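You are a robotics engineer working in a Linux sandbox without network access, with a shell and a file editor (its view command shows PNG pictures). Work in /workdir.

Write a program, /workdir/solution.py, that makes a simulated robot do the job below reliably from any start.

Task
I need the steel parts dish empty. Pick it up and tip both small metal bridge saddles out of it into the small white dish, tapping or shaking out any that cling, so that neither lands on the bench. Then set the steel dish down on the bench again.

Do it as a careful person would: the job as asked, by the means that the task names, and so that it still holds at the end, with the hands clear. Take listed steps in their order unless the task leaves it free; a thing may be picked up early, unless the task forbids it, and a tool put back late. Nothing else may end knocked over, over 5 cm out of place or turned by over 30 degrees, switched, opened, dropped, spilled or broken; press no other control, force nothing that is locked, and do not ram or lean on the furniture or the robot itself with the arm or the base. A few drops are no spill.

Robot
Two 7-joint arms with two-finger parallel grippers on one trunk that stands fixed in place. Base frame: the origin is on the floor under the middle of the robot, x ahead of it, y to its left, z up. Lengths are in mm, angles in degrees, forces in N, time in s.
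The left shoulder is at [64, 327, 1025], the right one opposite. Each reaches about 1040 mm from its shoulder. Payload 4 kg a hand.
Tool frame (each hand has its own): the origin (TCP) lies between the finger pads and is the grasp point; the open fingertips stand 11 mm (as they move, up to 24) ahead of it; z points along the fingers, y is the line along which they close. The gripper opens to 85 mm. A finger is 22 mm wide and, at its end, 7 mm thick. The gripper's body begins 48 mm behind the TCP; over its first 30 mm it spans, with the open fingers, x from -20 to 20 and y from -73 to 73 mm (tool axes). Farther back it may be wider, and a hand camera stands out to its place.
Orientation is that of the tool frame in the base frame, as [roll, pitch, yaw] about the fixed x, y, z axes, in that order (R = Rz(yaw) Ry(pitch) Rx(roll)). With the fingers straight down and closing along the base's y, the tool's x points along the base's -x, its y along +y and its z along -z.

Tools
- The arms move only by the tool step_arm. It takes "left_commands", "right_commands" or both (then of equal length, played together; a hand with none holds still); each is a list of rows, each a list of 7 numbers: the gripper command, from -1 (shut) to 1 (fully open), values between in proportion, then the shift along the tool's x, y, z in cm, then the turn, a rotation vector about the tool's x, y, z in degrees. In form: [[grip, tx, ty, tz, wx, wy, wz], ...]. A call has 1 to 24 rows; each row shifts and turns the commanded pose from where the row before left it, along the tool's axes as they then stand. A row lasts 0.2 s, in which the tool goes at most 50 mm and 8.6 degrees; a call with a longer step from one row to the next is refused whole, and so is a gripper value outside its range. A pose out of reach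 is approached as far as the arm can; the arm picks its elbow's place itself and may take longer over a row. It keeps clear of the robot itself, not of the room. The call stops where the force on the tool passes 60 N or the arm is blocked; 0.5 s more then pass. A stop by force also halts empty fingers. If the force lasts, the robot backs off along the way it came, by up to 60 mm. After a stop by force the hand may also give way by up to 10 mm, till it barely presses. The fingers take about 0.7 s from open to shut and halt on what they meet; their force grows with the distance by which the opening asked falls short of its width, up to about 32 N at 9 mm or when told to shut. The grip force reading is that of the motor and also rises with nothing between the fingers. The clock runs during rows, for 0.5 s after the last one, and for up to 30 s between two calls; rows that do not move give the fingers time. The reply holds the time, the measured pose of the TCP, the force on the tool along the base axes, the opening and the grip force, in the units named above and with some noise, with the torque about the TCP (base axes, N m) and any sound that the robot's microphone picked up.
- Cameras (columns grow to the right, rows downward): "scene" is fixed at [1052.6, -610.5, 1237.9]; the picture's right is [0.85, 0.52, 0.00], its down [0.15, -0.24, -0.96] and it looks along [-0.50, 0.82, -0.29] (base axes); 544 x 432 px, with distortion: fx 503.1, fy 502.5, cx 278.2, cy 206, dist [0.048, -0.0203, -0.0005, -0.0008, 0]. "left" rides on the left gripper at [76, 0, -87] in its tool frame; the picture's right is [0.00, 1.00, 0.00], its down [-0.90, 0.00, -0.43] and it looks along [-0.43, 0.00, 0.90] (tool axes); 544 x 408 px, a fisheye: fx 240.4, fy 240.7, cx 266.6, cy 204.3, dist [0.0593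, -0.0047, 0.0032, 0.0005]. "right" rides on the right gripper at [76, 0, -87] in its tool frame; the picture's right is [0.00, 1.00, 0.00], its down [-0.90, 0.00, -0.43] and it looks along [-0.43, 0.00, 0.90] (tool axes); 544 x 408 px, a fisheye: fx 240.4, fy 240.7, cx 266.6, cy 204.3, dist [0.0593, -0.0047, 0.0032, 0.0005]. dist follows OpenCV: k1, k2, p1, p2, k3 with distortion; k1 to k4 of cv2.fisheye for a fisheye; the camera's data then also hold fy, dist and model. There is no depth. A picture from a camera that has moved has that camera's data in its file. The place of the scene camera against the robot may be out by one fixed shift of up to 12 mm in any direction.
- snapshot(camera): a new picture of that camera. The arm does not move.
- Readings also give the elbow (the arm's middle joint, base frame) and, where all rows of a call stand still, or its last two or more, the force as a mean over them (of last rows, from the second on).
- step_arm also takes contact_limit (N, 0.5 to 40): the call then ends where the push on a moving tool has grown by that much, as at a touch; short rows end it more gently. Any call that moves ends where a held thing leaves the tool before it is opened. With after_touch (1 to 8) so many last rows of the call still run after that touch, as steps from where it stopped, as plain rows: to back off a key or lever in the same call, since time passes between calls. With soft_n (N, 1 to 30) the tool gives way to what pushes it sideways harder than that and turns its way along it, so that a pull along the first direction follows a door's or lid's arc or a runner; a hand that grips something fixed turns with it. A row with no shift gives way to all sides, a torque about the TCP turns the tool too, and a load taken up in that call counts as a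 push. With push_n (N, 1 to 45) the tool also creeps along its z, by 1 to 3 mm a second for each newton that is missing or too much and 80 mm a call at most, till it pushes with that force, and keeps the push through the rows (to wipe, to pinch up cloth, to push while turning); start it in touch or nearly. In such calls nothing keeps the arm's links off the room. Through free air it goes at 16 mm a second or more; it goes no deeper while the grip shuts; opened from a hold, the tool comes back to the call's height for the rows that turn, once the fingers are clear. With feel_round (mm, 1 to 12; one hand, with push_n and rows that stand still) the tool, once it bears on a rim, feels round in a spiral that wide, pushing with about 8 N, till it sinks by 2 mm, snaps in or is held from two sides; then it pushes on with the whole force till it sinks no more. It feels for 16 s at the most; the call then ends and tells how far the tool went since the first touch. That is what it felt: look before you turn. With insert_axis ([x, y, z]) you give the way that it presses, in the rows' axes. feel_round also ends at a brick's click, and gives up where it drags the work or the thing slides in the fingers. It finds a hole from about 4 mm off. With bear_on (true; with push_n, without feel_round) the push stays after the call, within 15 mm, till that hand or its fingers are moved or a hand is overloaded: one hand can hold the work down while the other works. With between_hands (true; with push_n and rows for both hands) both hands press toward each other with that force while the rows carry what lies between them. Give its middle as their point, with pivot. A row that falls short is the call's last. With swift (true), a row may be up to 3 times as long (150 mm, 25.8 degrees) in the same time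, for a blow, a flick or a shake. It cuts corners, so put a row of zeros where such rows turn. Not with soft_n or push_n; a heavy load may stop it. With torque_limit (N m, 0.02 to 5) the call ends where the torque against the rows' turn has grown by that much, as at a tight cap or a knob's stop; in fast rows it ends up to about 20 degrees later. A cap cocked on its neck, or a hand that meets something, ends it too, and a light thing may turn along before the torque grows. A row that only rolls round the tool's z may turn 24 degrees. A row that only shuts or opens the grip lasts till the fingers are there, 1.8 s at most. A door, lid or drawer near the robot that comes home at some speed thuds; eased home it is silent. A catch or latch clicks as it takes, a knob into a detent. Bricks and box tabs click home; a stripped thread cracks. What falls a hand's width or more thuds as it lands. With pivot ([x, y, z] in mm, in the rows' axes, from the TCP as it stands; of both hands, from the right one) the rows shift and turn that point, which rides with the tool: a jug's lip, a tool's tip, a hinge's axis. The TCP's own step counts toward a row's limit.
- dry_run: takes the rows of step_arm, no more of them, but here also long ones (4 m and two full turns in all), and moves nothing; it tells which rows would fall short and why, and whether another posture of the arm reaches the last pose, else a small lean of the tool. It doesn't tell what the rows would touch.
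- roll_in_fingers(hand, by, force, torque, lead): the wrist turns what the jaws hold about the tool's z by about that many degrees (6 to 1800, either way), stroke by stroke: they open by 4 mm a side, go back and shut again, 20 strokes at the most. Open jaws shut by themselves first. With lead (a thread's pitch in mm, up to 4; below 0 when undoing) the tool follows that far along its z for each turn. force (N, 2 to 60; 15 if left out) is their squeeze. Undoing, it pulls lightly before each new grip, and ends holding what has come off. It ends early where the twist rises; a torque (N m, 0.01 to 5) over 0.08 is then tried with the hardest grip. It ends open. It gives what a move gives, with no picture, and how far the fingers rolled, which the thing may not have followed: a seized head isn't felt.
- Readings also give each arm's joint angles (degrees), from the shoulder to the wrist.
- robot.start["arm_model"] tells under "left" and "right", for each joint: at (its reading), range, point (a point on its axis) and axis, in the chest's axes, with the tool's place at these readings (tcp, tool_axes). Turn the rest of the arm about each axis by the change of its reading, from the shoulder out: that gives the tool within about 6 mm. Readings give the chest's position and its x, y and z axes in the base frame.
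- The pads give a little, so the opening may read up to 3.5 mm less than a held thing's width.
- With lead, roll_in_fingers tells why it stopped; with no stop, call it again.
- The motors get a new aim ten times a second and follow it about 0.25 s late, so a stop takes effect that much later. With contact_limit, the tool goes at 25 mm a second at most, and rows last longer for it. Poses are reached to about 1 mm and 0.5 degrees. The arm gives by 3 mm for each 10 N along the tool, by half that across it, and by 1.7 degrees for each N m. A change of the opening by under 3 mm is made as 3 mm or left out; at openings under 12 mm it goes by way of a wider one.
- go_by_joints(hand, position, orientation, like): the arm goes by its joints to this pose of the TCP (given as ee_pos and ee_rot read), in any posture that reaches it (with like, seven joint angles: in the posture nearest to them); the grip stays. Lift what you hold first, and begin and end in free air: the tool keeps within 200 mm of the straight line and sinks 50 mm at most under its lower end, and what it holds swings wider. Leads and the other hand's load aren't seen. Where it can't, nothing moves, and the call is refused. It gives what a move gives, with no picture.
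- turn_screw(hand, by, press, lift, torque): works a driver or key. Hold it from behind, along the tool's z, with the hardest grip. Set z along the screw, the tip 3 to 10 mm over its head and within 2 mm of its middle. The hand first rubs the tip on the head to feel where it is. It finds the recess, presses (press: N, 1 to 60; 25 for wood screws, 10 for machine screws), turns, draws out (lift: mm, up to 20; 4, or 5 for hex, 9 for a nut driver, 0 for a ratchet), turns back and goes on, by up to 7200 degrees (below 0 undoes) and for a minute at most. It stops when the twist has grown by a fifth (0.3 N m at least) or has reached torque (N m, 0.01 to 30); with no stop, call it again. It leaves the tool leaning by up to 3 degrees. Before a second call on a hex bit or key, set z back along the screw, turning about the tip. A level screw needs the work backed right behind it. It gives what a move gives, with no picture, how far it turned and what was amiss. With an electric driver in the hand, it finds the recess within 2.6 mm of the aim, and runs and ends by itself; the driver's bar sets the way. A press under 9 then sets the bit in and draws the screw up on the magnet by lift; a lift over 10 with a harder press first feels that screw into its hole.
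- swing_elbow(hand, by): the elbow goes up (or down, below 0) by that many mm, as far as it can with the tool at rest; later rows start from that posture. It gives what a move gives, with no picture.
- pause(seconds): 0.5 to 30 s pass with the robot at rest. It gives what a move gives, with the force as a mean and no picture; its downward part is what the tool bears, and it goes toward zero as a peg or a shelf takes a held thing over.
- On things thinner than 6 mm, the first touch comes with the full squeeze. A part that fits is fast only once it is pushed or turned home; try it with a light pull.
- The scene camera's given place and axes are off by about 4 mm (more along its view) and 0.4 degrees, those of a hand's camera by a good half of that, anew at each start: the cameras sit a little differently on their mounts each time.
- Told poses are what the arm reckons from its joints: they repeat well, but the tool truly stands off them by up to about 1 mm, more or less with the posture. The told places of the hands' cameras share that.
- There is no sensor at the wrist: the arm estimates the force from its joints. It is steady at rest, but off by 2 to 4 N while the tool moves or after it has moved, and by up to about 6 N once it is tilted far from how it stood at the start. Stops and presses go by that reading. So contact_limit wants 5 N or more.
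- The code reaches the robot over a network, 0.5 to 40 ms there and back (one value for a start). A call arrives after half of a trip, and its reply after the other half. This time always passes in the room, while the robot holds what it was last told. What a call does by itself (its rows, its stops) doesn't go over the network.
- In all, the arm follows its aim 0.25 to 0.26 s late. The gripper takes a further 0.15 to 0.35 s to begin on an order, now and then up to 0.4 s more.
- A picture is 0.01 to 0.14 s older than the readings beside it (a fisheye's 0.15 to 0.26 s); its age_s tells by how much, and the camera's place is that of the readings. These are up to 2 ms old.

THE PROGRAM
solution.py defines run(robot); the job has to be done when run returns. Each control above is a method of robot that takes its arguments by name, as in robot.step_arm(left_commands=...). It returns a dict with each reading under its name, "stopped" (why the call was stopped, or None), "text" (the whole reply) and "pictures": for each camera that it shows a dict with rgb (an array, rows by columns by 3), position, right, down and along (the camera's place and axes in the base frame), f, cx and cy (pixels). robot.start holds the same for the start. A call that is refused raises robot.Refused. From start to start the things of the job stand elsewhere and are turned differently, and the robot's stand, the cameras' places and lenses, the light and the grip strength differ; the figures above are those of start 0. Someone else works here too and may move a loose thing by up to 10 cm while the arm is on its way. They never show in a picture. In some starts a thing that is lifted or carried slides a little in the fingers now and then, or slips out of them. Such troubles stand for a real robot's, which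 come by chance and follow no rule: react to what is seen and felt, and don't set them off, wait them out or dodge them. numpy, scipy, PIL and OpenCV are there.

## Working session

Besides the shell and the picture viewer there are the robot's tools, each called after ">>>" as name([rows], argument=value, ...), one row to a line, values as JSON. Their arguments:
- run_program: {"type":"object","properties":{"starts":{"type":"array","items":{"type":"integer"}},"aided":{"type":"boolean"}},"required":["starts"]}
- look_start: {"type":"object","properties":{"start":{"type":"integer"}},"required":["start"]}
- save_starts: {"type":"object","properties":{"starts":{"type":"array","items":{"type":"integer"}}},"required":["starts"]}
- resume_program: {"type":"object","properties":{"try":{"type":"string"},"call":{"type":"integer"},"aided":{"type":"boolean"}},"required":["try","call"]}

Start 0 reads:
time_s: 0.0
left_ee_pos: [388.3, 247.1, 1139.7]
left_ee_rot: [-180.0, 0.0, -180.0]
left_wrist_force: [0.0, 0.0, 0.0]
left_wrist_torque: [0.0, 0.0, 0.0]
left_width: 85.2
left_finger_force: 0.0
left_joint angles: [126.3, -28.3, 75.9, 87.6, 27.8, 98.7, 132.4]
left_elbow: [183.2, 480.9, 1397.8]
right_ee_pos: [361.6, -102.1, 1139.9]
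right_ee_rot: [-179.9, -0.1, 179.9]
right_wrist_force: [0.0, 0.0, 0.0]
right_wrist_torque: [0.0, 0.0, 0.0]
right_width: 85.2
right_finger_force: 0.0
right_joint angles: [35.0, 8.9, -2.4, 79.5, 0.4, 91.7, 142.6]
right_elbow: [116.1, -297.0, 1440.9]
chest position: [-0.0, -0.1, 1024.8]
chest axes: [[1.0, -0.0002, 0.0], [0.0002, 1.0, 0.0], [0.0, 0.0, 1.0]]
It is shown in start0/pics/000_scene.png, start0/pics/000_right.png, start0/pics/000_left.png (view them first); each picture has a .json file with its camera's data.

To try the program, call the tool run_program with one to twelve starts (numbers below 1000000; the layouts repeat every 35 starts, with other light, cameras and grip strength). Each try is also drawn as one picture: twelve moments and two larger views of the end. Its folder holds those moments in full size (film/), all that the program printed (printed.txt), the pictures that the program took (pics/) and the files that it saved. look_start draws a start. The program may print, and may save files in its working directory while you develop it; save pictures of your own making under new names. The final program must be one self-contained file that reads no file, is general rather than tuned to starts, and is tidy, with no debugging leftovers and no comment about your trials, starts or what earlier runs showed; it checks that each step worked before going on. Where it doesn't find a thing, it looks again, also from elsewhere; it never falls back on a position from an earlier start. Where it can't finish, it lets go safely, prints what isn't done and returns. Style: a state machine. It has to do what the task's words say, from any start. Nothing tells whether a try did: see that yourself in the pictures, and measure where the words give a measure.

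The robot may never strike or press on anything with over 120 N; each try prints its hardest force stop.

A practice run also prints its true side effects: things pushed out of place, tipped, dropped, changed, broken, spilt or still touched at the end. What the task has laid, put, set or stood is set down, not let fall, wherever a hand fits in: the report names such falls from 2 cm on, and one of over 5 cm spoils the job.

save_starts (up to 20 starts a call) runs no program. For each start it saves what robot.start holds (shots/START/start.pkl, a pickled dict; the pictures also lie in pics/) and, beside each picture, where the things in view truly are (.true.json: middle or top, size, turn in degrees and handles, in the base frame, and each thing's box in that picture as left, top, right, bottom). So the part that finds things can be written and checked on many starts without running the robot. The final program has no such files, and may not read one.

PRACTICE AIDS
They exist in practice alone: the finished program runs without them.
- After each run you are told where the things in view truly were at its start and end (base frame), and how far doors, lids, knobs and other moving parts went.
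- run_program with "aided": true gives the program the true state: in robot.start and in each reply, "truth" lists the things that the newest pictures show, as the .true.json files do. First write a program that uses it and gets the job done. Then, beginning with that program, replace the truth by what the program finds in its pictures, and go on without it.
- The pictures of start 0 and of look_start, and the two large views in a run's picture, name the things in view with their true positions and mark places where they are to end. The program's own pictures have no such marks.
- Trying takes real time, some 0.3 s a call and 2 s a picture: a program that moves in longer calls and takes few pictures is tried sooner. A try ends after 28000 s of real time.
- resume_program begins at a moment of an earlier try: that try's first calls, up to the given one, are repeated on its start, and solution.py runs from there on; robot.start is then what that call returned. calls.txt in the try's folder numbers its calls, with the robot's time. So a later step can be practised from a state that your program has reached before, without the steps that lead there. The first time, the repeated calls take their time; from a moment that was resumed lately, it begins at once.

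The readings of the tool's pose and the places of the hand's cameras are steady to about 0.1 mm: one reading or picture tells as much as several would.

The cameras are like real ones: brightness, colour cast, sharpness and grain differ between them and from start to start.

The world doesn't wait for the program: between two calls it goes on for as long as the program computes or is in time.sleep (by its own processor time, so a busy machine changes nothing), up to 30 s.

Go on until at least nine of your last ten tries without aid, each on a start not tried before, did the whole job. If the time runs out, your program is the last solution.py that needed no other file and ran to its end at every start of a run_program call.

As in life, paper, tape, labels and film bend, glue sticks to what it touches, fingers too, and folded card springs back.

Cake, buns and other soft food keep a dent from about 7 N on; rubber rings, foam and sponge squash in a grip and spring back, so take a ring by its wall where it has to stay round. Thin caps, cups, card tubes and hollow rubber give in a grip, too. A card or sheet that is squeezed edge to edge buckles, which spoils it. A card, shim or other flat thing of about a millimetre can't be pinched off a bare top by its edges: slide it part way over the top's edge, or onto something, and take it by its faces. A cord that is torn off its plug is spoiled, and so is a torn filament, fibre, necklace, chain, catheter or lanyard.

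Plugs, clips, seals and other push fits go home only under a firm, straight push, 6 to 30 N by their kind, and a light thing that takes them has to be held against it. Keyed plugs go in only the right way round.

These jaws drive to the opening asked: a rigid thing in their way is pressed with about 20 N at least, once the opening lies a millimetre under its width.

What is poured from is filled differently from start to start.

```bash
cd /workdir; ls -laR . | head -50; cat start0/pics/*.json; nproc; python3 -c "import cv2, scipy, numpy; print(cv2.__version__, scipy.__version__, numpy.__version__)"
```

```text
.:
total 16
drwxr-xr-x  4 agent agent 4096 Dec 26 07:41 .
drwxr-xr-x 22 root  root  4096 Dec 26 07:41 ..
drwxr-xr-x  2 agent agent 4096 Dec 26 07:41 pics
drwxr-xr-x  3 agent agent 4096 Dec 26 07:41 start0

./pics:
total 8
drwxr-xr-x 2 agent agent 4096 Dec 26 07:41 .
drwxr-xr-x 4 agent agent 4096 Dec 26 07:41 ..

./start0:
total 12
drwxr-xr-x 3 agent agent 4096 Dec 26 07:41 .
drwxr-xr-x 4 agent agent 4096 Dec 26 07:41 ..
drwxr-xr-x 2 agent agent 4096 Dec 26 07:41 pics

./start0/pics:
total 804
drwxr-xr-x 2 agent agent   4096 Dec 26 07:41 .
drwxr-xr-x 3 agent agent   4096 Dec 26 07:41 ..
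-rw-r--r-- 1 agent agent    268 Jan  1  1970 000_left.json
-rw-r--r-- 1 agent agent 275930 Jan  1  1970 000_left.png
-rw-r--r-- 1 agent agent    272 Jan  1  1970 000_right.json
-rw-r--r-- 1 agent agent 228216 Jan  1  1970 000_right.png
-rw-r--r-- 1 agent agent    276 Jan  1  1970 000_scene.json
-rw-r--r-- 1 agent agent 292535 Jan  1  1970 000_scene.png
{"position": [312.7, 248.1, 1226.4], "right": [-0.0014, 1.0, -0.0001], "down": [0.9024, 0.0014, 0.431], "along": [0.431, 0.0004, -0.9024], "f": 240.4, "cx": 266.6, "cy": 204.3, "fy": 240.7, "dist": [0.0593, -0.0047, 0.0032, 0.0005], "model": "fisheye", "age_s": 0.192}{"position": [286.3, -101.8, 1227.2], "right": [0.0013, 1.0, -0.0023], "down": [0.9031, -0.0002, 0.4294], "along": [0.4294, -0.0027, -0.9031], "f": 240.4, "cx": 266.6, "cy": 204.3, "fy": 240.7, "dist": [0.0593, -0.0047, 0.0032, 0.0005], "model": "fisheye", "age_s": 0.213}{"position": [1052.6, -610.5, 1237.9], "right": [0.8523, 0.5231, 0.0], "down": [0.1499, -0.2442, -0.9581], "along": [-0.5012, 0.8165, -0.2865], "f": 503.1, "cx": 278.2, "cy": 206.0, "fy": 502.5, "dist": [0.048, -0.0203, -0.0005, -0.0008, 0], "model": "radial", "age_s": 0.058}2
4.12.0 1.16.1 2.3.5
```

View /workdir/start0/pics/000_scene.png

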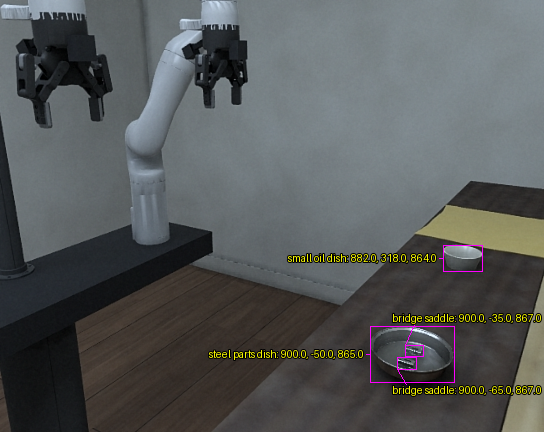

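View /workdir/start0/pics/000_right.png

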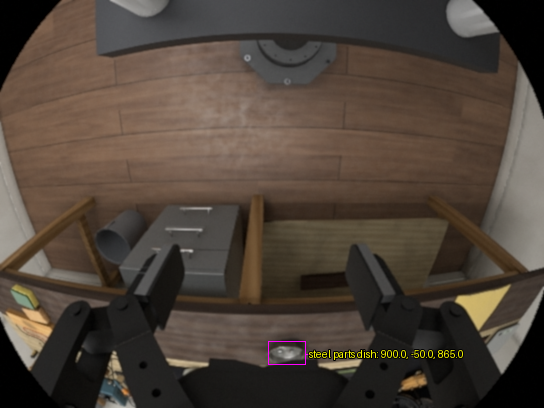

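View /workdir/start0/pics/000_left.png

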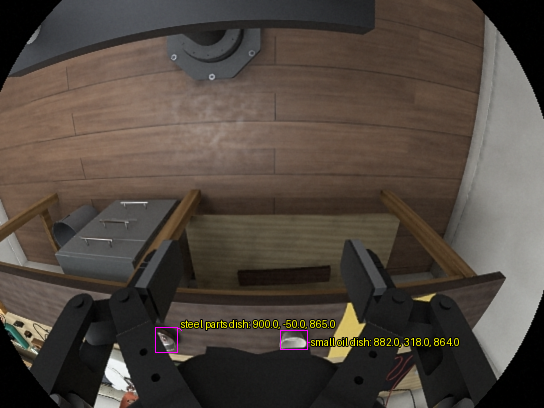

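>>> save_starts(starts=[0,1,2,3,4,5,6,7,8,9,10,11,12,13,14,15,16,17,18,19])

```text
shots/0: start.pkl, pics/000_scene.true.json, pics/000_right.true.json, pics/000_left.true.json
shots/1: start.pkl, pics/000_scene.true.json, pics/000_right.true.json, pics/000_left.true.json
shots/2: start.pkl, pics/000_scene.true.json, pics/000_right.true.json, pics/000_left.true.json
shots/3: start.pkl, pics/000_scene.true.json, pics/000_right.true.json, pics/000_left.true.json
shots/4: start.pkl, pics/000_scene.true.json, pics/000_right.true.json, pics/000_left.true.json
shots/5: start.pkl, pics/000_scene.true.json, pics/000_right.true.json, pics/000_left.true.json
shots/6: start.pkl, pics/000_scene.true.json, pics/000_right.true.json, pics/000_left.true.json
shots/7: start.pkl, pics/000_scene.true.json, pics/000_right.true.json, pics/000_left.true.json
shots/8: start.pkl, pics/000_scene.true.json, pics/000_right.true.json, pics/000_left.true.json
shots/9: start.pkl, pics/000_scene.true.json, pics/000_right.true.json, pics/000_left.true.json
shots/10: start.pkl, pics/000_scene.true.json, pics/000_right.true.json, pics/000_left.true.json
shots/11: start.pkl, pics/000_scene.true.json, pics/000_right.true.json, pics/000_left.true.json
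shots/12: start.pkl, pics/000_scene.true.json, pics/000_right.true.json, pics/000_left.true.json
shots/13: start.pkl, pics/000_scene.true.json, pics/000_right.true.json, pics/000_left.true.json
shots/14: start.pkl, pics/000_scene.true.json, pics/000_right.true.json, pics/000_left.true.json
shots/15: start.pkl, pics/000_scene.true.json, pics/000_right.true.json, pics/000_left.true.json
shots/16: start.pkl, pics/000_scene.true.json, pics/000_right.true.json, pics/000_left.true.json
shots/17: start.pkl, pics/000_scene.true.json, pics/000_right.true.json, pics/000_left.true.json
shots/18: start.pkl, pics/000_scene.true.json, pics/000_right.true.json, pics/000_left.true.json
shots/19: start.pkl, pics/000_scene.true.json, pics/000_right.true.json, pics/000_left.true.json
```

```bash
cd /workdir; cat shots/0/pics/000_scene.true.json; echo; cat shots/0/pics/000_left.true.json; echo; python3 -c "
import pickle
s=pickle.load(open('shots/0/start.pkl','rb'))
for k,v in s.items():
    if k=='pictures':
        for c,p in v.items(): print(c,{a:(b if a!='rgb' else b.shape) for a,b in p.items()})
    else: print(k,repr(v))
"
```

```text
{"time_s": 0.0, "things": [{"name": "steel parts dish", "centre": [900.0, -50.0, 865.0], "size": [100.0, 98.0, 30.0], "yaw": -90.0, "tilt": 0, "foot_top_z": [850.0, 880.0], "box": [370, 326, 454, 382]}, {"name": "small oil dish", "centre": [882.0, 318.0, 864.0], "size": [68.0, 66.0, 29.0], "yaw": -107.0, "tilt": 0, "foot_top_z": [850.0, 879.0], "box": [443, 245, 482, 271]}, {"name": "bridge saddle", "centre": [900.0, -65.0, 867.0], "size": [10.0, 20.0, 6.0], "yaw": -90.0, "tilt": 0, "foot_top_z": [864.0, 870.0], "box": [397, 357, 416, 369]}, {"name": "bridge saddle", "centre": [900.0, -35.0, 867.0], "size": [10.0, 20.0, 6.0], "yaw": -90.0, "tilt": 0, "foot_top_z":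 [864.0, 870.0], "box": [405, 345, 423, 356]}]}
{"time_s": 0.0, "things": [{"name": "steel parts dish", "centre": [900.0, -50.0, 865.0], "size": [100.0, 98.0, 30.0], "yaw": -90.0, "tilt": 0, "foot_top_z": [850.0, 880.0], "box": [155, 327, 177, 352]}, {"name": "small oil dish", "centre": [882.0, 318.0, 864.0], "size": [68.0, 66.0, 29.0], "yaw": -107.0, "tilt": 0, "foot_top_z": [850.0, 879.0], "box": [280, 330, 307, 349]}, {"name": "bridge saddle", "centre": [900.0, -65.0, 867.0], "size": [10.0, 20.0, 6.0], "yaw": -90.0, "tilt": 0, "foot_top_z": [864.0, 870.0]}, {"name": "bridge saddle", "centre": [900.0, -35.0, 867.0], "size": [10.0, 20.0, 6.0], "yaw": -90.0, "tilt": 0, "foot_top_z": [864.0, 870.0]}]}
stopped None
text 'time_s: 0.0\nleft_ee_pos: [388.3, 247.1, 1139.7]\nleft_ee_rot: [-180.0, 0.0, -180.0]\nleft_wrist_force: [0.0, 0.0, 0.0]\nleft_wrist_torque: [0.0, 0.0, 0.0]\nleft_width: 85.2\nleft_finger_force: 0.0\nleft_joint angles: [126.3, -28.3, 75.9, 87.6, 27.8, 98.7, 132.4]\nleft_elbow: [183.2, 480.9, 1397.8]\nright_ee_pos: [361.6, -102.1, 1139.9]\nright_ee_rot: [-179.9, -0.1, 179.9]\nright_wrist_force: [0.0, 0.0, 0.0]\nright_wrist_torque: [0.0, 0.0, 0.0]\nright_width: 85.2\nright_finger_force: 0.0\nright_joint angles: [35.0, 8.9, -2.4, 79.5, 0.4, 91.7, 142.6]\nright_elbow: [116.1, -297.0, 1440.9]\nchest position: [-0.0, -0.1, 1024.8]\nchest axes: [[1.0, -0.0002, 0.0], [0.0002, 1.0, 0.0], [0.0, 0.0, 1.0]]'
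time_s 0.0
left_ee_pos [388.3, 247.1, 1139.7]
left_ee_rot [-180.0, 0.0, -180.0]
left_wrist_force [0.0, 0.0, 0.0]
left_wrist_torque [0.0, 0.0, 0.0]
left_width 85.2
left_finger_force 0.0
left_joint angles [126.3, -28.3, 75.9, 87.6, 27.8, 98.7, 132.4]
left_elbow [183.2, 480.9, 1397.8]
right_ee_pos [361.6, -102.1, 1139.9]
right_ee_rot [-179.9, -0.1, 179.9]
right_wrist_force [0.0, 0.0, 0.0]
right_wrist_torque [0.0, 0.0, 0.0]
right_width 85.2
right_finger_force 0.0
right_joint angles [35.0, 8.9, -2.4, 79.5, 0.4, 91.7, 142.6]
right_elbow [116.1, -297.0, 1440.9]
chest position [-0.0, -0.1, 1024.8]
chest axes [[1.0, -0.0002, 0.0], [0.0002, 1.0, 0.0], [0.0, 0.0, 1.0]]
scene {'position': array([1052.6, -610.5, 1237.9]), 'right': array([0.8523, 0.5231, 0.    ]), 'down': array([ 0.1499, -0.2442, -0.9581]), 'along': array([-0.5012,  0.8165, -0.2865]), 'f': 503.1, 'cx': 278.2, 'cy': 206.0, 'fy': 502.5, 'dist': array([ 0.048 , -0.0203, -0.0005, -0.0008,  0.    ]), 'model': 'radial', 'age_s': 0.058, 'rgb': (432, 544, 3)}
right {'position': array([ 286.3, -101.8, 1227.2]), 'right': array([ 0.0013,  1.    , -0.0023]), 'down': array([ 9.031e-01, -2.000e-04,  4.294e-01]), 'along': array([ 0.4294, -0.0027, -0.9031]), 'f': 240.4, 'cx': 266.6, 'cy': 204.3, 'fy': 240.7, 'dist': array([ 0.0593, -0.0047,  0.0032,  0.0005]), 'model': 'fisheye', 'age_s': 0.213, 'rgb': (408, 544, 3)}
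left {'position': array([ 312.7,  248.1, 1226.4]), 'right': array([-1.4e-03,  1.0e+00, -1.0e-04]), 'down': array([0.9024, 0.0014, 0.431 ]), 'along': array([ 4.310e-01,  4.000e-04, -9.024e-01]), 'f': 240.4, 'cx': 266.6, 'cy': 204.3, 'fy': 240.7, 'dist': array([ 0.0593, -0.0047,  0.0032,  0.0005]), 'model': 'fisheye', 'age_s': 0.192, 'rgb': (408, 544, 3)}
arm_model {'left': {'at': [126.31, -28.35, 75.93, 87.56, 27.8, 98.75, 132.37], 'range': [[-175.0, 175.0], [-126.0, 126.0], [-175.0, 175.0], [2.0, 145.0], [-175.0, 175.0], [-117.0, 117.0], [-175.0, 175.0]], 'point': [[60.0, 330.0, -128.4], [64.3, 326.8, 0.0], [128.6, 403.5, 185.1], [183.3, 480.6, 373.2], [317.7, 325.0, 408.0], [388.2, 247.6, 424.2], [388.2, 247.4, 256.7]], 'axis': [[0.0, 0.0, -1.0], [0.8059, -0.5921, 0.0], [0.2812, 0.3827, 0.8801], [0.7014, 0.544, -0.4606], [0.6664, -0.7298, 0.1527], [0.7384, 0.6743, 0.0003], [0.0007, -0.0002, -1.0]], 'slides': [False, False, False, False, False, False, False], 'tcp': [388.3, 247.4, 114.7], 'tool_axes': [[-1.0, -0.0005, -0.0007], [-0.0005, 1.0, -0.0002], [0.0007, -0.0002, -1.0]]}, 'right': {'at': [35.0, 8.88, -2.38, 79.52, 0.43, 91.73, 142.56], 'range': [[-175.0, 175.0], [-126.0, 126.0], [-175.0, 175.0], [2.0, 145.0], [-175.0, 175.0], [-117.0, 117.0], [-175.0, 175.0]], 'point': [[60.0, -330.0, -128.4], [63.1, -334.4, 0.0], [93.3, -321.0, 207.9], [116.1, -297.3, 415.8], [277.9, -165.9, 421.7], [361.9, -101.5, 424.6], [361.7, -101.7, 257.2]], 'axis': [[0.0, 0.0, 1.0], [-0.5735, 0.8192, 0.0], [-0.1264, -0.0885, -0.988], [-0.6066, 0.795, 0.0064], [-0.7948, -0.6062, -0.0281], [-0.6065, 0.7951, -0.001], [0.001, 0.0021, 1.0]], 'slides': [False, False, False, False, False, False, False], 'tcp': [361.5, -102.0, 115.1], 'tool_axes': [[-1.0, 0.0019, 0.001], [0.0019, 1.0, -0.0021], [-0.001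, -0.0021, -1.0]]}}
```

>>> save_starts(starts=[20,21,22,23,24,25,26,27,28,29,30,31,32,33,34])

```text
shots/20: start.pkl, pics/000_scene.true.json, pics/000_right.true.json, pics/000_left.true.json
shots/21: start.pkl, pics/000_scene.true.json, pics/000_right.true.json, pics/000_left.true.json
shots/22: start.pkl, pics/000_scene.true.json, pics/000_right.true.json, pics/000_left.true.json
shots/23: start.pkl, pics/000_scene.true.json, pics/000_right.true.json, pics/000_left.true.json
shots/24: start.pkl, pics/000_scene.true.json, pics/000_right.true.json, pics/000_left.true.json
shots/25: start.pkl, pics/000_scene.true.json, pics/000_right.true.json, pics/000_left.true.json
shots/26: start.pkl, pics/000_scene.true.json, pics/000_right.true.json, pics/000_left.true.json
shots/27: start.pkl, pics/000_scene.true.json, pics/000_right.true.json, pics/000_left.true.json
shots/28: start.pkl, pics/000_scene.true.json, pics/000_right.true.json, pics/000_left.true.json
shots/29: start.pkl, pics/000_scene.true.json, pics/000_right.true.json, pics/000_left.true.json
shots/30: start.pkl, pics/000_scene.true.json, pics/000_right.true.json, pics/000_left.true.json
shots/31: start.pkl, pics/000_scene.true.json, pics/000_right.true.json, pics/000_left.true.json
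shots/32: start.pkl, pics/000_scene.true.json, pics/000_right.true.json, pics/000_left.true.json
shots/33: start.pkl, pics/000_scene.true.json, pics/000_right.true.json, pics/000_left.true.json
shots/34: start.pkl, pics/000_scene.true.json, pics/000_right.true.json, pics/000_left.true.json
```

```bash
cd /workdir; cat > survey.py <<'E'
import pickle, json, numpy as np, cv2
ims=[]
for i in range(35):
    s=pickle.load(open(f'shots/{i}/start.pkl','rb'))
    th={}
    for c in ('scene','left','right'):
        t=json.load(open(f'shots/{i}/pics/000_{c}.true.json'))
        for k,x in enumerate(t['things']):
            th.setdefault((x['name'],tuple(x['centre'])),x).setdefault('in',[]).append(c[0] if 'box' in x else '-')
    print(i,'L',s['left_ee_pos'],s['left_ee_rot'],'R',s['right_ee_pos'],'cam',s['pictures']['scene']['position'], 'chest', s['chest position'])
    for x in th.values(): print('    ',x['name'],x['centre'],x['size'],x['yaw'],x['foot_top_z'],x['in'])
    ims.append(s['pictures']['scene']['rgb'])
for j in range(0,35,12):
    g=ims[j:j+12]
    while len(g)<12: g.append(np.zeros_like(ims[0]))
    g=[cv2.resize(a,(544,432)) for a in g]
    m=np.vstack([np.hstack(g[r*4:r*4+4]) for r in range(3)])
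    cv2.imwrite(f'pics/survey{j}.png',m[:,:,::-1])
E
python3 survey.py
```

```text
0 L [388.3, 247.1, 1139.7] [-180.0, 0.0, -180.0] R [361.6, -102.1, 1139.9] cam [1052.6 -610.5 1237.9] chest [-0.0, -0.1, 1024.8]
     steel parts dish [900.0, -50.0, 865.0] [100.0, 98.0, 30.0] -90.0 [850.0, 880.0] ['s', 'l', 'r']
     small oil dish [882.0, 318.0, 864.0] [68.0, 66.0, 29.0] -107.0 [850.0, 879.0] ['s', 'l', '-']
     bridge saddle [900.0, -65.0, 867.0] [10.0, 20.0, 6.0] -90.0 [864.0, 870.0] ['s', '-', '-']
     bridge saddle [900.0, -35.0, 867.0] [10.0, 20.0, 6.0] -90.0 [864.0, 870.0] ['s', '-', '-']
1 L [357.6, 118.1, 1168.0] [179.9, -0.2, -179.9] R [336.6, -168.4, 1175.4] cam [1194.4  496.5 1234.7] chest [-0.1, -0.2, 1024.8]
     steel parts dish [800.0, -100.0, 865.0] [100.0, 98.0, 30.0] -90.0 [850.0, 880.0] ['s', 'l', 'r']
     small oil dish [837.0, 130.0, 864.0] [68.0, 66.0, 29.0] -127.0 [850.0, 879.0] ['s', 'l', 'r']
     bridge saddle [800.0, -115.0, 867.0] [10.0, 20.0, 6.0] -90.0 [864.0, 870.0] ['s', '-', '-']
     bridge saddle [800.0, -85.0, 867.0] [10.0, 20.0, 6.0] -90.0 [864.0, 870.0] ['s', '-', '-']
2 L [351.6, 133.4, 1193.7] [179.9, 0.0, 179.9] R [315.0, -206.0, 1233.0] cam [1324.5 -487.6 1232.1] chest [0.0, 0.0, 1024.9]
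     steel parts dish [900.0, -150.0, 865.0] [100.0, 98.0, 30.0] -90.0 [850.0, 880.0] ['s', 'l', 'r']
     small oil dish [820.0, 14.0, 864.0] [68.0, 66.0, 29.0] -90.0 [850.0, 879.0] ['s', 'l', 'r']
     bridge saddle [900.0, -165.0, 867.0] [10.0, 20.0, 6.0] -90.0 [864.0, 870.0] ['s', '-', '-']
     bridge saddle [900.0, -135.0, 867.0] [10.0, 20.0, 6.0] -90.0 [864.0, 870.0] ['s', '-', '-']
3 L [414.9, 199.2, 1140.0] [180.0, 0.0, -179.9] R [312.5, -570.7, 1140.4] cam [ 937.8  654.8 1269.5] chest [-0.0, 0.1, 1024.7]
     steel parts dish [850.0, -150.0, 865.0] [100.0, 98.0, 30.0] -90.0 [850.0, 880.0] ['s', '-', '-']
     small oil dish [768.0, 150.0, 864.0] [68.0, 66.0, 29.0] 8.0 [850.0, 879.0] ['s', 'l', 'r']
     bridge saddle [850.0, -165.0, 867.0] [10.0, 20.0, 6.0] -90.0 [864.0, 870.0] ['s', '-', '-']
     bridge saddle [850.0, -135.0, 867.0] [10.0, 20.0, 6.0] -90.0 [864.0, 870.0] ['s', '-', '-']
4 L [402.9, 221.4, 1172.5] [-180.0, 0.0, -180.0] R [436.6, -144.8, 1140.0] cam [1113.1 -562.8 1358.1] chest [-0.0, -0.1, 1024.6]
     steel parts dish [900.0, -50.0, 865.0] [100.0, 98.0, 30.0] -90.0 [850.0, 880.0] ['s', 'l', 'r']
     small oil dish [845.0, 193.0, 864.0] [68.0, 66.0, 29.0] -84.0 [850.0, 879.0] ['s', 'l', '-']
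     bridge saddle [900.0, -65.0, 867.0] [10.0, 20.0, 6.0] -90.0 [864.0, 870.0] ['s', '-', '-']
     bridge saddle [900.0, -35.0, 867.0] [10.0, 20.0, 6.0] -90.0 [864.0, 870.0] ['s', '-', '-']
5 L [350.0, 138.4, 1170.3] [180.0, 0.0, -180.0] R [421.4, -183.3, 1140.2] cam [1153.4 -560.2 1387.4] chest [-0.1, 0.0, 1024.7]
     steel parts dish [850.0, -150.0, 865.0] [100.0, 98.0, 30.0] -90.0 [850.0, 880.0] ['s', 'l', 'r']
     small oil dish [740.0, -16.0, 864.0] [68.0, 66.0, 29.0] 67.0 [850.0, 879.0] ['s', 'l', 'r']
     bridge saddle [850.0, -165.0, 867.0] [10.0, 20.0, 6.0] -90.0 [864.0, 870.0] ['s', '-', '-']
     bridge saddle [850.0, -135.0, 867.0] [10.0, 20.0, 6.0] -90.0 [864.0, 870.0] ['s', '-', '-']
6 L [334.1, 171.4, 1205.2] [-179.9, -0.1, -180.0] R [353.3, -130.3, 1182.9] cam [ 576.5 -775.9 1190.5] chest [-0.0, 0.2, 1024.8]
     steel parts dish [800.0, -100.0, 865.0] [100.0, 98.0, 30.0] -90.0 [850.0, 880.0] ['s', 'l', 'r']
     small oil dish [691.0, 83.0, 864.0] [68.0, 66.0, 29.0] -168.0 [850.0, 879.0] ['s', 'l', 'r']
     bridge saddle [800.0, -115.0, 867.0] [10.0, 20.0, 6.0] -90.0 [864.0, 870.0] ['s', '-', '-']
     bridge saddle [800.0, -85.0, 867.0] [10.0, 20.0, 6.0] -90.0 [864.0, 870.0] ['s', '-', '-']
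7 L [349.8, 139.0, 1220.8] [180.0, 0.0, -179.9] R [425.3, -174.2, 1139.9] cam [1276.7 -508.  1283.2] chest [0.1, -0.1, 1024.8]
     steel parts dish [900.0, -50.0, 865.0] [100.0, 98.0, 30.0] -90.0 [850.0, 880.0] ['s', 'l', 'r']
     small oil dish [958.0, 186.0, 864.0] [68.0, 66.0, 29.0] -104.0 [850.0, 879.0] ['s', 'l', '-']
     bridge saddle [900.0, -65.0, 867.0] [10.0, 20.0, 6.0] -90.0 [864.0, 870.0] ['s', '-', '-']
     bridge saddle [900.0, -35.0, 867.0] [10.0, 20.0, 6.0] -90.0 [864.0, 870.0] ['s', '-', '-']
8 L [331.8, 177.0, 1214.2] [180.0, 0.0, 179.9] R [432.0, -158.8, 1139.7] cam [ 968.5 -691.2 1267.5] chest [0.0, 0.1, 1024.9]
     steel parts dish [900.0, -100.0, 865.0] [100.0, 98.0, 30.0] -90.0 [850.0, 880.0] ['s', 'l', 'r']
     small oil dish [973.0, 308.0, 864.0] [68.0, 66.0, 29.0] 37.0 [850.0, 879.0] ['s', 'l', '-']
     bridge saddle [900.0, -115.0, 867.0] [10.0, 20.0, 6.0] -90.0 [864.0, 870.0] ['s', '-', '-']
     bridge saddle [900.0, -85.0, 867.0] [10.0, 20.0, 6.0] -90.0 [864.0, 870.0] ['s', '-', '-']
9 L [338.3, 164.3, 1192.9] [-180.0, 0.0, -180.0] R [336.0, -169.4, 1187.6] cam [1321.1 -398.1 1305.3] chest [0.1, -0.0, 1024.8]
     steel parts dish [850.0, -150.0, 865.0] [100.0, 98.0, 30.0] -90.0 [850.0, 880.0] ['s', '-', 'r']
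     small oil dish [908.0, 142.0, 864.0] [68.0, 66.0, 29.0] 137.0 [850.0, 879.0] ['s', 'l', 'r']
     bridge saddle [850.0, -165.0, 867.0] [10.0, 20.0, 6.0] -90.0 [864.0, 870.0] ['s', '-', '-']
     bridge saddle [850.0, -135.0, 867.0] [10.0, 20.0, 6.0] -90.0 [864.0, 870.0] ['s', '-', '-']
10 L [421.9, 182.0, 1139.8] [180.0, 0.0, 179.9] R [395.1, -236.0, 1139.6] cam [1161.8  568.  1205.8] chest [0.1, -0.0, 1024.9]
     steel parts dish [850.0, -150.0, 865.0] [100.0, 98.0, 30.0] -90.0 [850.0, 880.0] ['s', '-', 'r']
     small oil dish [748.0, 66.0, 864.0] [68.0, 66.0, 29.0] -57.0 [850.0, 879.0] ['s', 'l', '-']
     bridge saddle [850.0, -165.0, 867.0] [10.0, 20.0, 6.0] -90.0 [864.0, 870.0] ['s', '-', '-']
     bridge saddle [850.0, -135.0, 867.0] [10.0, 20.0, 6.0] -90.0 [864.0, 870.0] ['s', '-', '-']
11 L [407.4, 213.0, 1174.5] [180.0, 0.0, 179.9] R [439.5, -135.6, 1140.8] cam [1014.2 -683.4 1273.4] chest [0.1, -0.2, 1024.8]
     steel parts dish [900.0, -100.0, 865.0] [100.0, 98.0, 30.0] -90.0 [850.0, 880.0] ['s', 'l', 'r']
     small oil dish [809.0, 122.0, 864.0] [68.0, 66.0, 29.0] -43.0 [850.0, 879.0] ['s', 'l', '-']
     bridge saddle [900.0, -115.0, 867.0] [10.0, 20.0, 6.0] -90.0 [864.0, 870.0] ['s', '-', '-']
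     bridge saddle [900.0, -85.0, 867.0] [10.0, 20.0, 6.0] -90.0 [864.0, 870.0] ['s', '-', '-']
12 L [337.4, 166.1, 1213.8] [-180.0, 0.0, -180.0] R [353.6, -127.8, 1216.3] cam [1319.2 -391.4 1338.7] chest [-0.1, -0.1, 1025.0]
     steel parts dish [900.0, -100.0, 865.0] [100.0, 98.0, 30.0] -90.0 [850.0, 880.0] ['s', 'l', 'r']
     small oil dish [840.0, 180.0, 864.0] [68.0, 66.0, 29.0] 82.0 [850.0, 879.0] ['s', 'l', 'r']
     bridge saddle [900.0, -115.0, 867.0] [10.0, 20.0, 6.0] -90.0 [864.0, 870.0] ['s', '-', '-']
     bridge saddle [900.0, -85.0, 867.0] [10.0, 20.0, 6.0] -90.0 [864.0, 870.0] ['s', '-', '-']
13 L [433.2, 155.2, 1139.9] [179.9, 0.1, -179.9] R [430.9, -159.8, 1139.8] cam [1270.  458. 1243.] chest [-0.1, 0.0, 1024.9]
     steel parts dish [800.0, -100.0, 865.0] [100.0, 98.0, 30.0] -90.0 [850.0, 880.0] ['s', 'l', 'r']
     small oil dish [880.0, 152.0, 864.0] [68.0, 66.0, 29.0] 2.0 [850.0, 879.0] ['s', 'l', '-']
     bridge saddle [800.0, -115.0, 867.0] [10.0, 20.0, 6.0] -90.0 [864.0, 870.0] ['s', '-', '-']
     bridge saddle [800.0, -85.0, 867.0] [10.0, 20.0, 6.0] -90.0 [864.0, 870.0] ['s', '-', '-']
14 L [345.0, 149.7, 1191.5] [-179.9, 0.0, 180.0] R [430.4, -161.1, 1140.0] cam [ 784.8 -805.5 1282.3] chest [0.1, 0.1, 1024.7]
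     steel parts dish [900.0, -150.0, 865.0] [100.0, 98.0, 30.0] -90.0 [850.0, 880.0] ['s', 'l', 'r']
     small oil dish [907.0, 167.0, 864.0] [68.0, 66.0, 29.0] -112.0 [850.0, 879.0] ['s', 'l', '-']
     bridge saddle [900.0, -165.0, 867.0] [10.0, 20.0, 6.0] -90.0 [864.0, 870.0] ['s', '-', '-']
     bridge saddle [900.0, -135.0, 867.0] [10.0, 20.0, 6.0] -90.0 [864.0, 870.0] ['s', '-', '-']
15 L [355.6, 121.7, 1217.2] [180.0, 0.0, 179.9] R [403.7, -219.8, 1161.0] cam [1288.1 -531.4 1250.7] chest [0.1, -0.0, 1024.9]
     steel parts dish [900.0, -150.0, 865.0] [100.0, 98.0, 30.0] -90.0 [850.0, 880.0] ['s', 'l', 'r']
     small oil dish [903.0, 110.0, 864.0] [68.0, 66.0, 29.0] 36.0 [850.0, 879.0] ['s', 'l', '-']
     bridge saddle [900.0, -165.0, 867.0] [10.0, 20.0, 6.0] -90.0 [864.0, 870.0] ['s', '-', '-']
     bridge saddle [900.0, -135.0, 867.0] [10.0, 20.0, 6.0] -90.0 [864.0, 870.0] ['s', '-', '-']
16 L [390.5, 242.1, 1140.0] [-180.0, 0.1, 179.9] R [359.5, -110.2, 1174.3] cam [ 635.6  887.6 1380.3] chest [-0.1, -0.1, 1024.9]
     steel parts dish [850.0, -50.0, 865.0] [100.0, 98.0, 30.0] -90.0 [850.0, 880.0] ['s', 'l', 'r']
     small oil dish [818.0, 297.0, 864.0] [68.0, 66.0, 29.0] -155.0 [850.0, 879.0] ['s', 'l', '-']
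     bridge saddle [850.0, -65.0, 867.0] [10.0, 20.0, 6.0] -90.0 [864.0, 870.0] ['s', '-', '-']
     bridge saddle [850.0, -35.0, 867.0] [10.0, 20.0, 6.0] -90.0 [864.0, 870.0] ['s', '-', '-']
17 L [332.8, 174.5, 1223.1] [-180.0, 0.0, 179.9] R [440.7, -131.8, 1140.0] cam [ 850.5  789.5 1307.5] chest [-0.2, 0.1, 1024.8]
     steel parts dish [850.0, -50.0, 865.0] [100.0, 98.0, 30.0] -90.0 [850.0, 880.0] ['s', 'l', 'r']
     small oil dish [868.0, 197.0, 864.0] [68.0, 66.0, 29.0] 168.0 [850.0, 879.0] ['s', 'l', '-']
     bridge saddle [850.0, -65.0, 867.0] [10.0, 20.0, 6.0] -90.0 [864.0, 870.0] ['s', '-', '-']
     bridge saddle [850.0, -35.0, 867.0] [10.0, 20.0, 6.0] -90.0 [864.0, 870.0] ['s', '-', '-']
18 L [431.3, 159.2, 1139.7] [180.0, 0.0, 180.0] R [411.0, -206.5, 1140.4] cam [ 895.7 -715.1 1192.9] chest [-0.2, -0.0, 1024.7]
     steel parts dish [800.0, -100.0, 865.0] [100.0, 98.0, 30.0] -90.0 [850.0, 880.0] ['s', 'l', 'r']
     small oil dish [798.0, 129.0, 864.0] [68.0, 66.0, 29.0] 156.0 [850.0, 879.0] ['s', 'l', '-']
     bridge saddle [800.0, -115.0, 867.0] [10.0, 20.0, 6.0] -90.0 [864.0, 870.0] ['s', '-', '-']
     bridge saddle [800.0, -85.0, 867.0] [10.0, 20.0, 6.0] -90.0 [864.0, 870.0] ['s', '-', '-']
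19 L [400.6, 225.5, 1170.5] [180.0, 0.0, 180.0] R [338.3, -542.3, 1167.7] cam [1295.9  482.9 1349.3] chest [-0.2, 0.0, 1024.9]
     steel parts dish [850.0, -100.0, 865.0] [100.0, 98.0, 30.0] -90.0 [850.0, 880.0] ['s', '-', '-']
     small oil dish [730.0, 262.0, 864.0] [68.0, 66.0, 29.0] -90.0 [850.0, 879.0] ['s', 'l', 'r']
     bridge saddle [850.0, -115.0, 867.0] [10.0, 20.0, 6.0] -90.0 [864.0, 870.0] ['s', '-', '-']
     bridge saddle [850.0, -85.0, 867.0] [10.0, 20.0, 6.0] -90.0 [864.0, 870.0] ['s', '-', '-']
20 L [338.3, 164.3, 1192.5] [180.0, 0.0, 180.0] R [437.4, -141.6, 1139.5] cam [ 801.7 -740.7 1250. ] chest [0.0, -0.1, 1024.8]
     steel parts dish [850.0, -50.0, 865.0] [100.0, 98.0, 30.0] -90.0 [850.0, 880.0] ['s', 'l', 'r']
     small oil dish [822.0, 106.0, 864.0] [68.0, 66.0, 29.0] -106.0 [850.0, 879.0] ['s', 'l', 'r']
     bridge saddle [850.0, -65.0, 867.0] [10.0, 20.0, 6.0] -90.0 [864.0, 870.0] ['s', '-', '-']
     bridge saddle [850.0, -35.0, 867.0] [10.0, 20.0, 6.0] -90.0 [864.0, 870.0] ['s', '-', '-']
21 L [344.3, 149.8, 1223.8] [-180.0, 0.0, 180.0] R [344.9, -150.2, 1192.2] cam [1267.1  298.1 1369. ] chest [0.2, 0.0, 1024.8]
     steel parts dish [800.0, -50.0, 865.0] [100.0, 98.0, 30.0] -90.0 [850.0, 880.0] ['s', 'l', 'r']
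     small oil dish [691.0, 167.0, 864.0] [68.0, 66.0, 29.0] 128.0 [850.0, 879.0] ['s', 'l', 'r']
     bridge saddle [800.0, -65.0, 867.0] [10.0, 20.0, 6.0] -90.0 [864.0, 870.0] ['s', '-', '-']
     bridge saddle [800.0, -35.0, 867.0] [10.0, 20.0, 6.0] -90.0 [864.0, 870.0] ['s', '-', '-']
22 L [343.2, 153.7, 1191.6] [-180.0, 0.0, 179.9] R [322.5, -560.9, 1210.8] cam [ 755.3  726.6 1219.9] chest [0.0, 0.0, 1024.8]
     steel parts dish [850.0, -100.0, 865.0] [100.0, 98.0, 30.0] -90.0 [850.0, 880.0] ['s', 'l', '-']
     small oil dish [816.0, 154.0, 864.0] [68.0, 66.0, 29.0] 107.0 [850.0, 879.0] ['s', 'l', 'r']
     bridge saddle [850.0, -115.0, 867.0] [10.0, 20.0, 6.0] -90.0 [864.0, 870.0] ['s', '-', '-']
     bridge saddle [850.0, -85.0, 867.0] [10.0, 20.0, 6.0] -90.0 [864.0, 870.0] ['s', '-', '-']
23 L [427.2, 169.8, 1139.6] [179.9, 0.0, 180.0] R [433.0, -155.2, 1139.9] cam [ 925.1  680.2 1271.9] chest [0.1, -0.1, 1024.7]
     steel parts dish [800.0, -100.0, 865.0] [100.0, 98.0, 30.0] -90.0 [850.0, 880.0] ['s', 'l', 'r']
     small oil dish [829.0, 67.0, 864.0] [68.0, 66.0, 29.0] -154.0 [850.0, 879.0] ['s', 'l', 'r']
     bridge saddle [800.0, -115.0, 867.0] [10.0, 20.0, 6.0] -90.0 [864.0, 870.0] ['s', '-', '-']
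     bridge saddle [800.0, -85.0, 867.0] [10.0, 20.0, 6.0] -90.0 [864.0, 870.0] ['s', '-', '-']
24 L [333.1, 174.3, 1207.6] [179.9, 0.0, -180.0] R [429.5, -163.9, 1139.7] cam [1360.5  392.8 1258.5] chest [-0.1, -0.0, 1024.8]
     steel parts dish [900.0, -100.0, 865.0] [100.0, 98.0, 30.0] -90.0 [850.0, 880.0] ['s', 'l', 'r']
     small oil dish [882.0, 152.0, 864.0] [68.0, 66.0, 29.0] -98.0 [850.0, 879.0] ['s', 'l', '-']
     bridge saddle [900.0, -115.0, 867.0] [10.0, 20.0, 6.0] -90.0 [864.0, 870.0] ['s', '-', '-']
     bridge saddle [900.0, -85.0, 867.0] [10.0, 20.0, 6.0] -90.0 [864.0, 870.0] ['s', '-', '-']
25 L [348.2, 144.0, 1207.9] [179.9, 0.1, -179.7] R [405.6, -216.5, 1139.9] cam [1064.6  578.6 1361.2] chest [-0.1, 0.2, 1025.0]
     steel parts dish [850.0, -150.0, 865.0] [100.0, 98.0, 30.0] -90.0 [850.0, 880.0] ['s', 'l', 'r']
     small oil dish [840.0, -9.0, 864.0] [68.0, 66.0, 29.0] -75.0 [850.0, 879.0] ['s', 'l', 'r']
     bridge saddle [850.0, -165.0, 867.0] [10.0, 20.0, 6.0] -90.0 [864.0, 870.0] ['s', '-', '-']
     bridge saddle [850.0, -135.0, 867.0] [10.0, 20.0, 6.0] -90.0 [864.0, 870.0] ['s', '-', '-']
26 L [356.6, 121.6, 1218.9] [-180.0, 0.0, -180.0] R [353.0, -129.4, 1214.1] cam [1250.8  539.1 1312.9] chest [-0.1, -0.2, 1024.9]
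     steel parts dish [900.0, -100.0, 865.0] [100.0, 98.0, 30.0] -90.0 [850.0, 880.0] ['s', 'l', 'r']
     small oil dish [936.0, 145.0, 864.0] [68.0, 66.0, 29.0] -67.0 [850.0, 879.0] ['s', 'l', 'r']
     bridge saddle [900.0, -115.0, 867.0] [10.0, 20.0, 6.0] -90.0 [864.0, 870.0] ['s', '-', '-']
     bridge saddle [900.0, -85.0, 867.0] [10.0, 20.0, 6.0] -90.0 [864.0, 870.0] ['s', '-', '-']
27 L [411.4, 205.2, 1163.4] [-179.9, 0.1, 180.0] R [431.4, -158.9, 1140.2] cam [1178.1 -446.5 1349.7] chest [0.1, -0.1, 1024.7]
     steel parts dish [800.0, -100.0, 865.0] [100.0, 98.0, 30.0] -90.0 [850.0, 880.0] ['s', '-', 'r']
     small oil dish [736.0, 219.0, 864.0] [68.0, 66.0, 29.0] 140.0 [850.0, 879.0] ['s', 'l', 'r']
     bridge saddle [800.0, -115.0, 867.0] [10.0, 20.0, 6.0] -90.0 [864.0, 870.0] ['s', '-', '-']
     bridge saddle [800.0, -85.0, 867.0] [10.0, 20.0, 6.0] -90.0 [864.0, 870.0] ['s', '-', '-']
28 L [341.6, 157.5, 1208.3] [180.0, 0.0, 180.0] R [348.4, -140.9, 1176.3] cam [ 676.1  736.  1379.7] chest [0.0, -0.0, 1024.7]
     steel parts dish [850.0, -150.0, 865.0] [100.0, 98.0, 30.0] -90.0 [850.0, 880.0] ['s', 'l', 'r']
     small oil dish [857.0, 94.0, 864.0] [68.0, 66.0, 29.0] -164.0 [850.0, 879.0] ['s', 'l', 'r']
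     bridge saddle [850.0, -165.0, 867.0] [10.0, 20.0, 6.0] -90.0 [864.0, 870.0] ['s', '-', '-']
     bridge saddle [850.0, -135.0, 867.0] [10.0, 20.0, 6.0] -90.0 [864.0, 870.0] ['s', '-', '-']
29 L [362.3, 102.4, 1161.8] [180.0, 0.0, 180.0] R [318.2, -200.6, 1239.3] cam [1079.7 -688.2 1261.7] chest [-0.0, -0.2, 1024.9]
     steel parts dish [850.0, -150.0, 865.0] [100.0, 98.0, 30.0] -90.0 [850.0, 880.0] ['s', 'l', 'r']
     small oil dish [735.0, -124.0, 864.0] [68.0, 66.0, 29.0] -86.0 [850.0, 879.0] ['s', 'l', 'r']
     bridge saddle [850.0, -165.0, 867.0] [10.0, 20.0, 6.0] -90.0 [864.0, 870.0] ['s', '-', '-']
     bridge saddle [850.0, -135.0, 867.0] [10.0, 20.0, 6.0] -90.0 [864.0, 870.0] ['s', '-', '-']
30 L [332.5, 176.4, 1196.3] [-180.0, 0.0, -180.0] R [431.2, -157.2, 1139.7] cam [ 850.2  739.  1299.1] chest [0.0, 0.0, 1024.8]
     steel parts dish [850.0, -150.0, 865.0] [100.0, 98.0, 30.0] -90.0 [850.0, 880.0] ['s', 'l', 'r']
     small oil dish [895.0, 132.0, 864.0] [68.0, 66.0, 29.0] 73.0 [850.0, 879.0] ['s', 'l', 'r']
     bridge saddle [850.0, -165.0, 867.0] [10.0, 20.0, 6.0] -90.0 [864.0, 870.0] ['s', '-', '-']
     bridge saddle [850.0, -135.0, 867.0] [10.0, 20.0, 6.0] -90.0 [864.0, 870.0] ['s', '-', '-']
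31 L [363.0, 100.4, 1139.8] [-180.0, 0.0, 180.0] R [332.2, -176.0, 1203.3] cam [ 631.8  724.8 1197.4] chest [0.2, 0.2, 1025.0]
     steel parts dish [800.0, -150.0, 865.0] [100.0, 98.0, 30.0] -90.0 [850.0, 880.0] ['s', 'l', 'r']
     small oil dish [829.0, 3.0, 864.0] [68.0, 66.0, 29.0] 96.0 [850.0, 879.0] ['s', 'l', 'r']
     bridge saddle [800.0, -165.0, 867.0] [10.0, 20.0, 6.0] -90.0 [864.0, 870.0] ['s', '-', '-']
     bridge saddle [800.0, -135.0, 867.0] [10.0, 20.0, 6.0] -90.0 [864.0, 870.0] ['s', '-', '-']
32 L [349.9, 139.8, 1182.6] [-180.0, 0.1, 180.0] R [425.3, -174.6, 1139.9] cam [1292.8 -428.5 1211.5] chest [-0.1, 0.2, 1024.9]
     steel parts dish [850.0, -100.0, 865.0] [100.0, 98.0, 30.0] -90.0 [850.0, 880.0] ['s', 'l', 'r']
     small oil dish [789.0, 99.0, 864.0] [68.0, 66.0, 29.0] 6.0 [850.0, 879.0] ['s', 'l', '-']
     bridge saddle [850.0, -115.0, 867.0] [10.0, 20.0, 6.0] -90.0 [864.0, 870.0] ['s', '-', '-']
     bridge saddle [850.0, -85.0, 867.0] [10.0, 20.0, 6.0] -90.0 [864.0, 870.0] ['s', '-', '-']
33 L [341.0, 158.4, 1173.5] [180.0, 0.0, 180.0] R [413.1, -202.6, 1139.9] cam [ 938.3 -723.3 1184.6] chest [0.1, 0.3, 1024.8]
     steel parts dish [800.0, -100.0, 865.0] [100.0, 98.0, 30.0] -90.0 [850.0, 880.0] ['s', 'l', 'r']
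     small oil dish [842.0, 34.0, 864.0] [68.0, 66.0, 29.0] 38.0 [850.0, 879.0] ['s', 'l', 'r']
     bridge saddle [800.0, -115.0, 867.0] [10.0, 20.0, 6.0] -90.0 [864.0, 870.0] ['s', '-', '-']
     bridge saddle [800.0, -85.0, 867.0] [10.0, 20.0, 6.0] -90.0 [864.0, 870.0] ['s', '-', '-']
34 L [331.7, 176.9, 1203.8] [-180.0, 0.0, 180.0] R [348.7, -139.4, 1221.9] cam [ 681.1  814.5 1364.4] chest [-0.1, -0.2, 1024.9]
     steel parts dish [900.0, -50.0, 865.0] [100.0, 98.0, 30.0] -90.0 [850.0, 880.0] ['s', 'l', 'r']
     small oil dish [785.0, 181.0, 864.0] [68.0, 66.0, 29.0] -20.0 [850.0, 879.0] ['s', 'l', '-']
     bridge saddle [900.0, -65.0, 867.0] [10.0, 20.0, 6.0] -90.0 [864.0, 870.0] ['s', '-', '-']
     bridge saddle [900.0, -35.0, 867.0] [10.0, 20.0, 6.0] -90.0 [864.0, 870.0] ['s', '-', '-']
```

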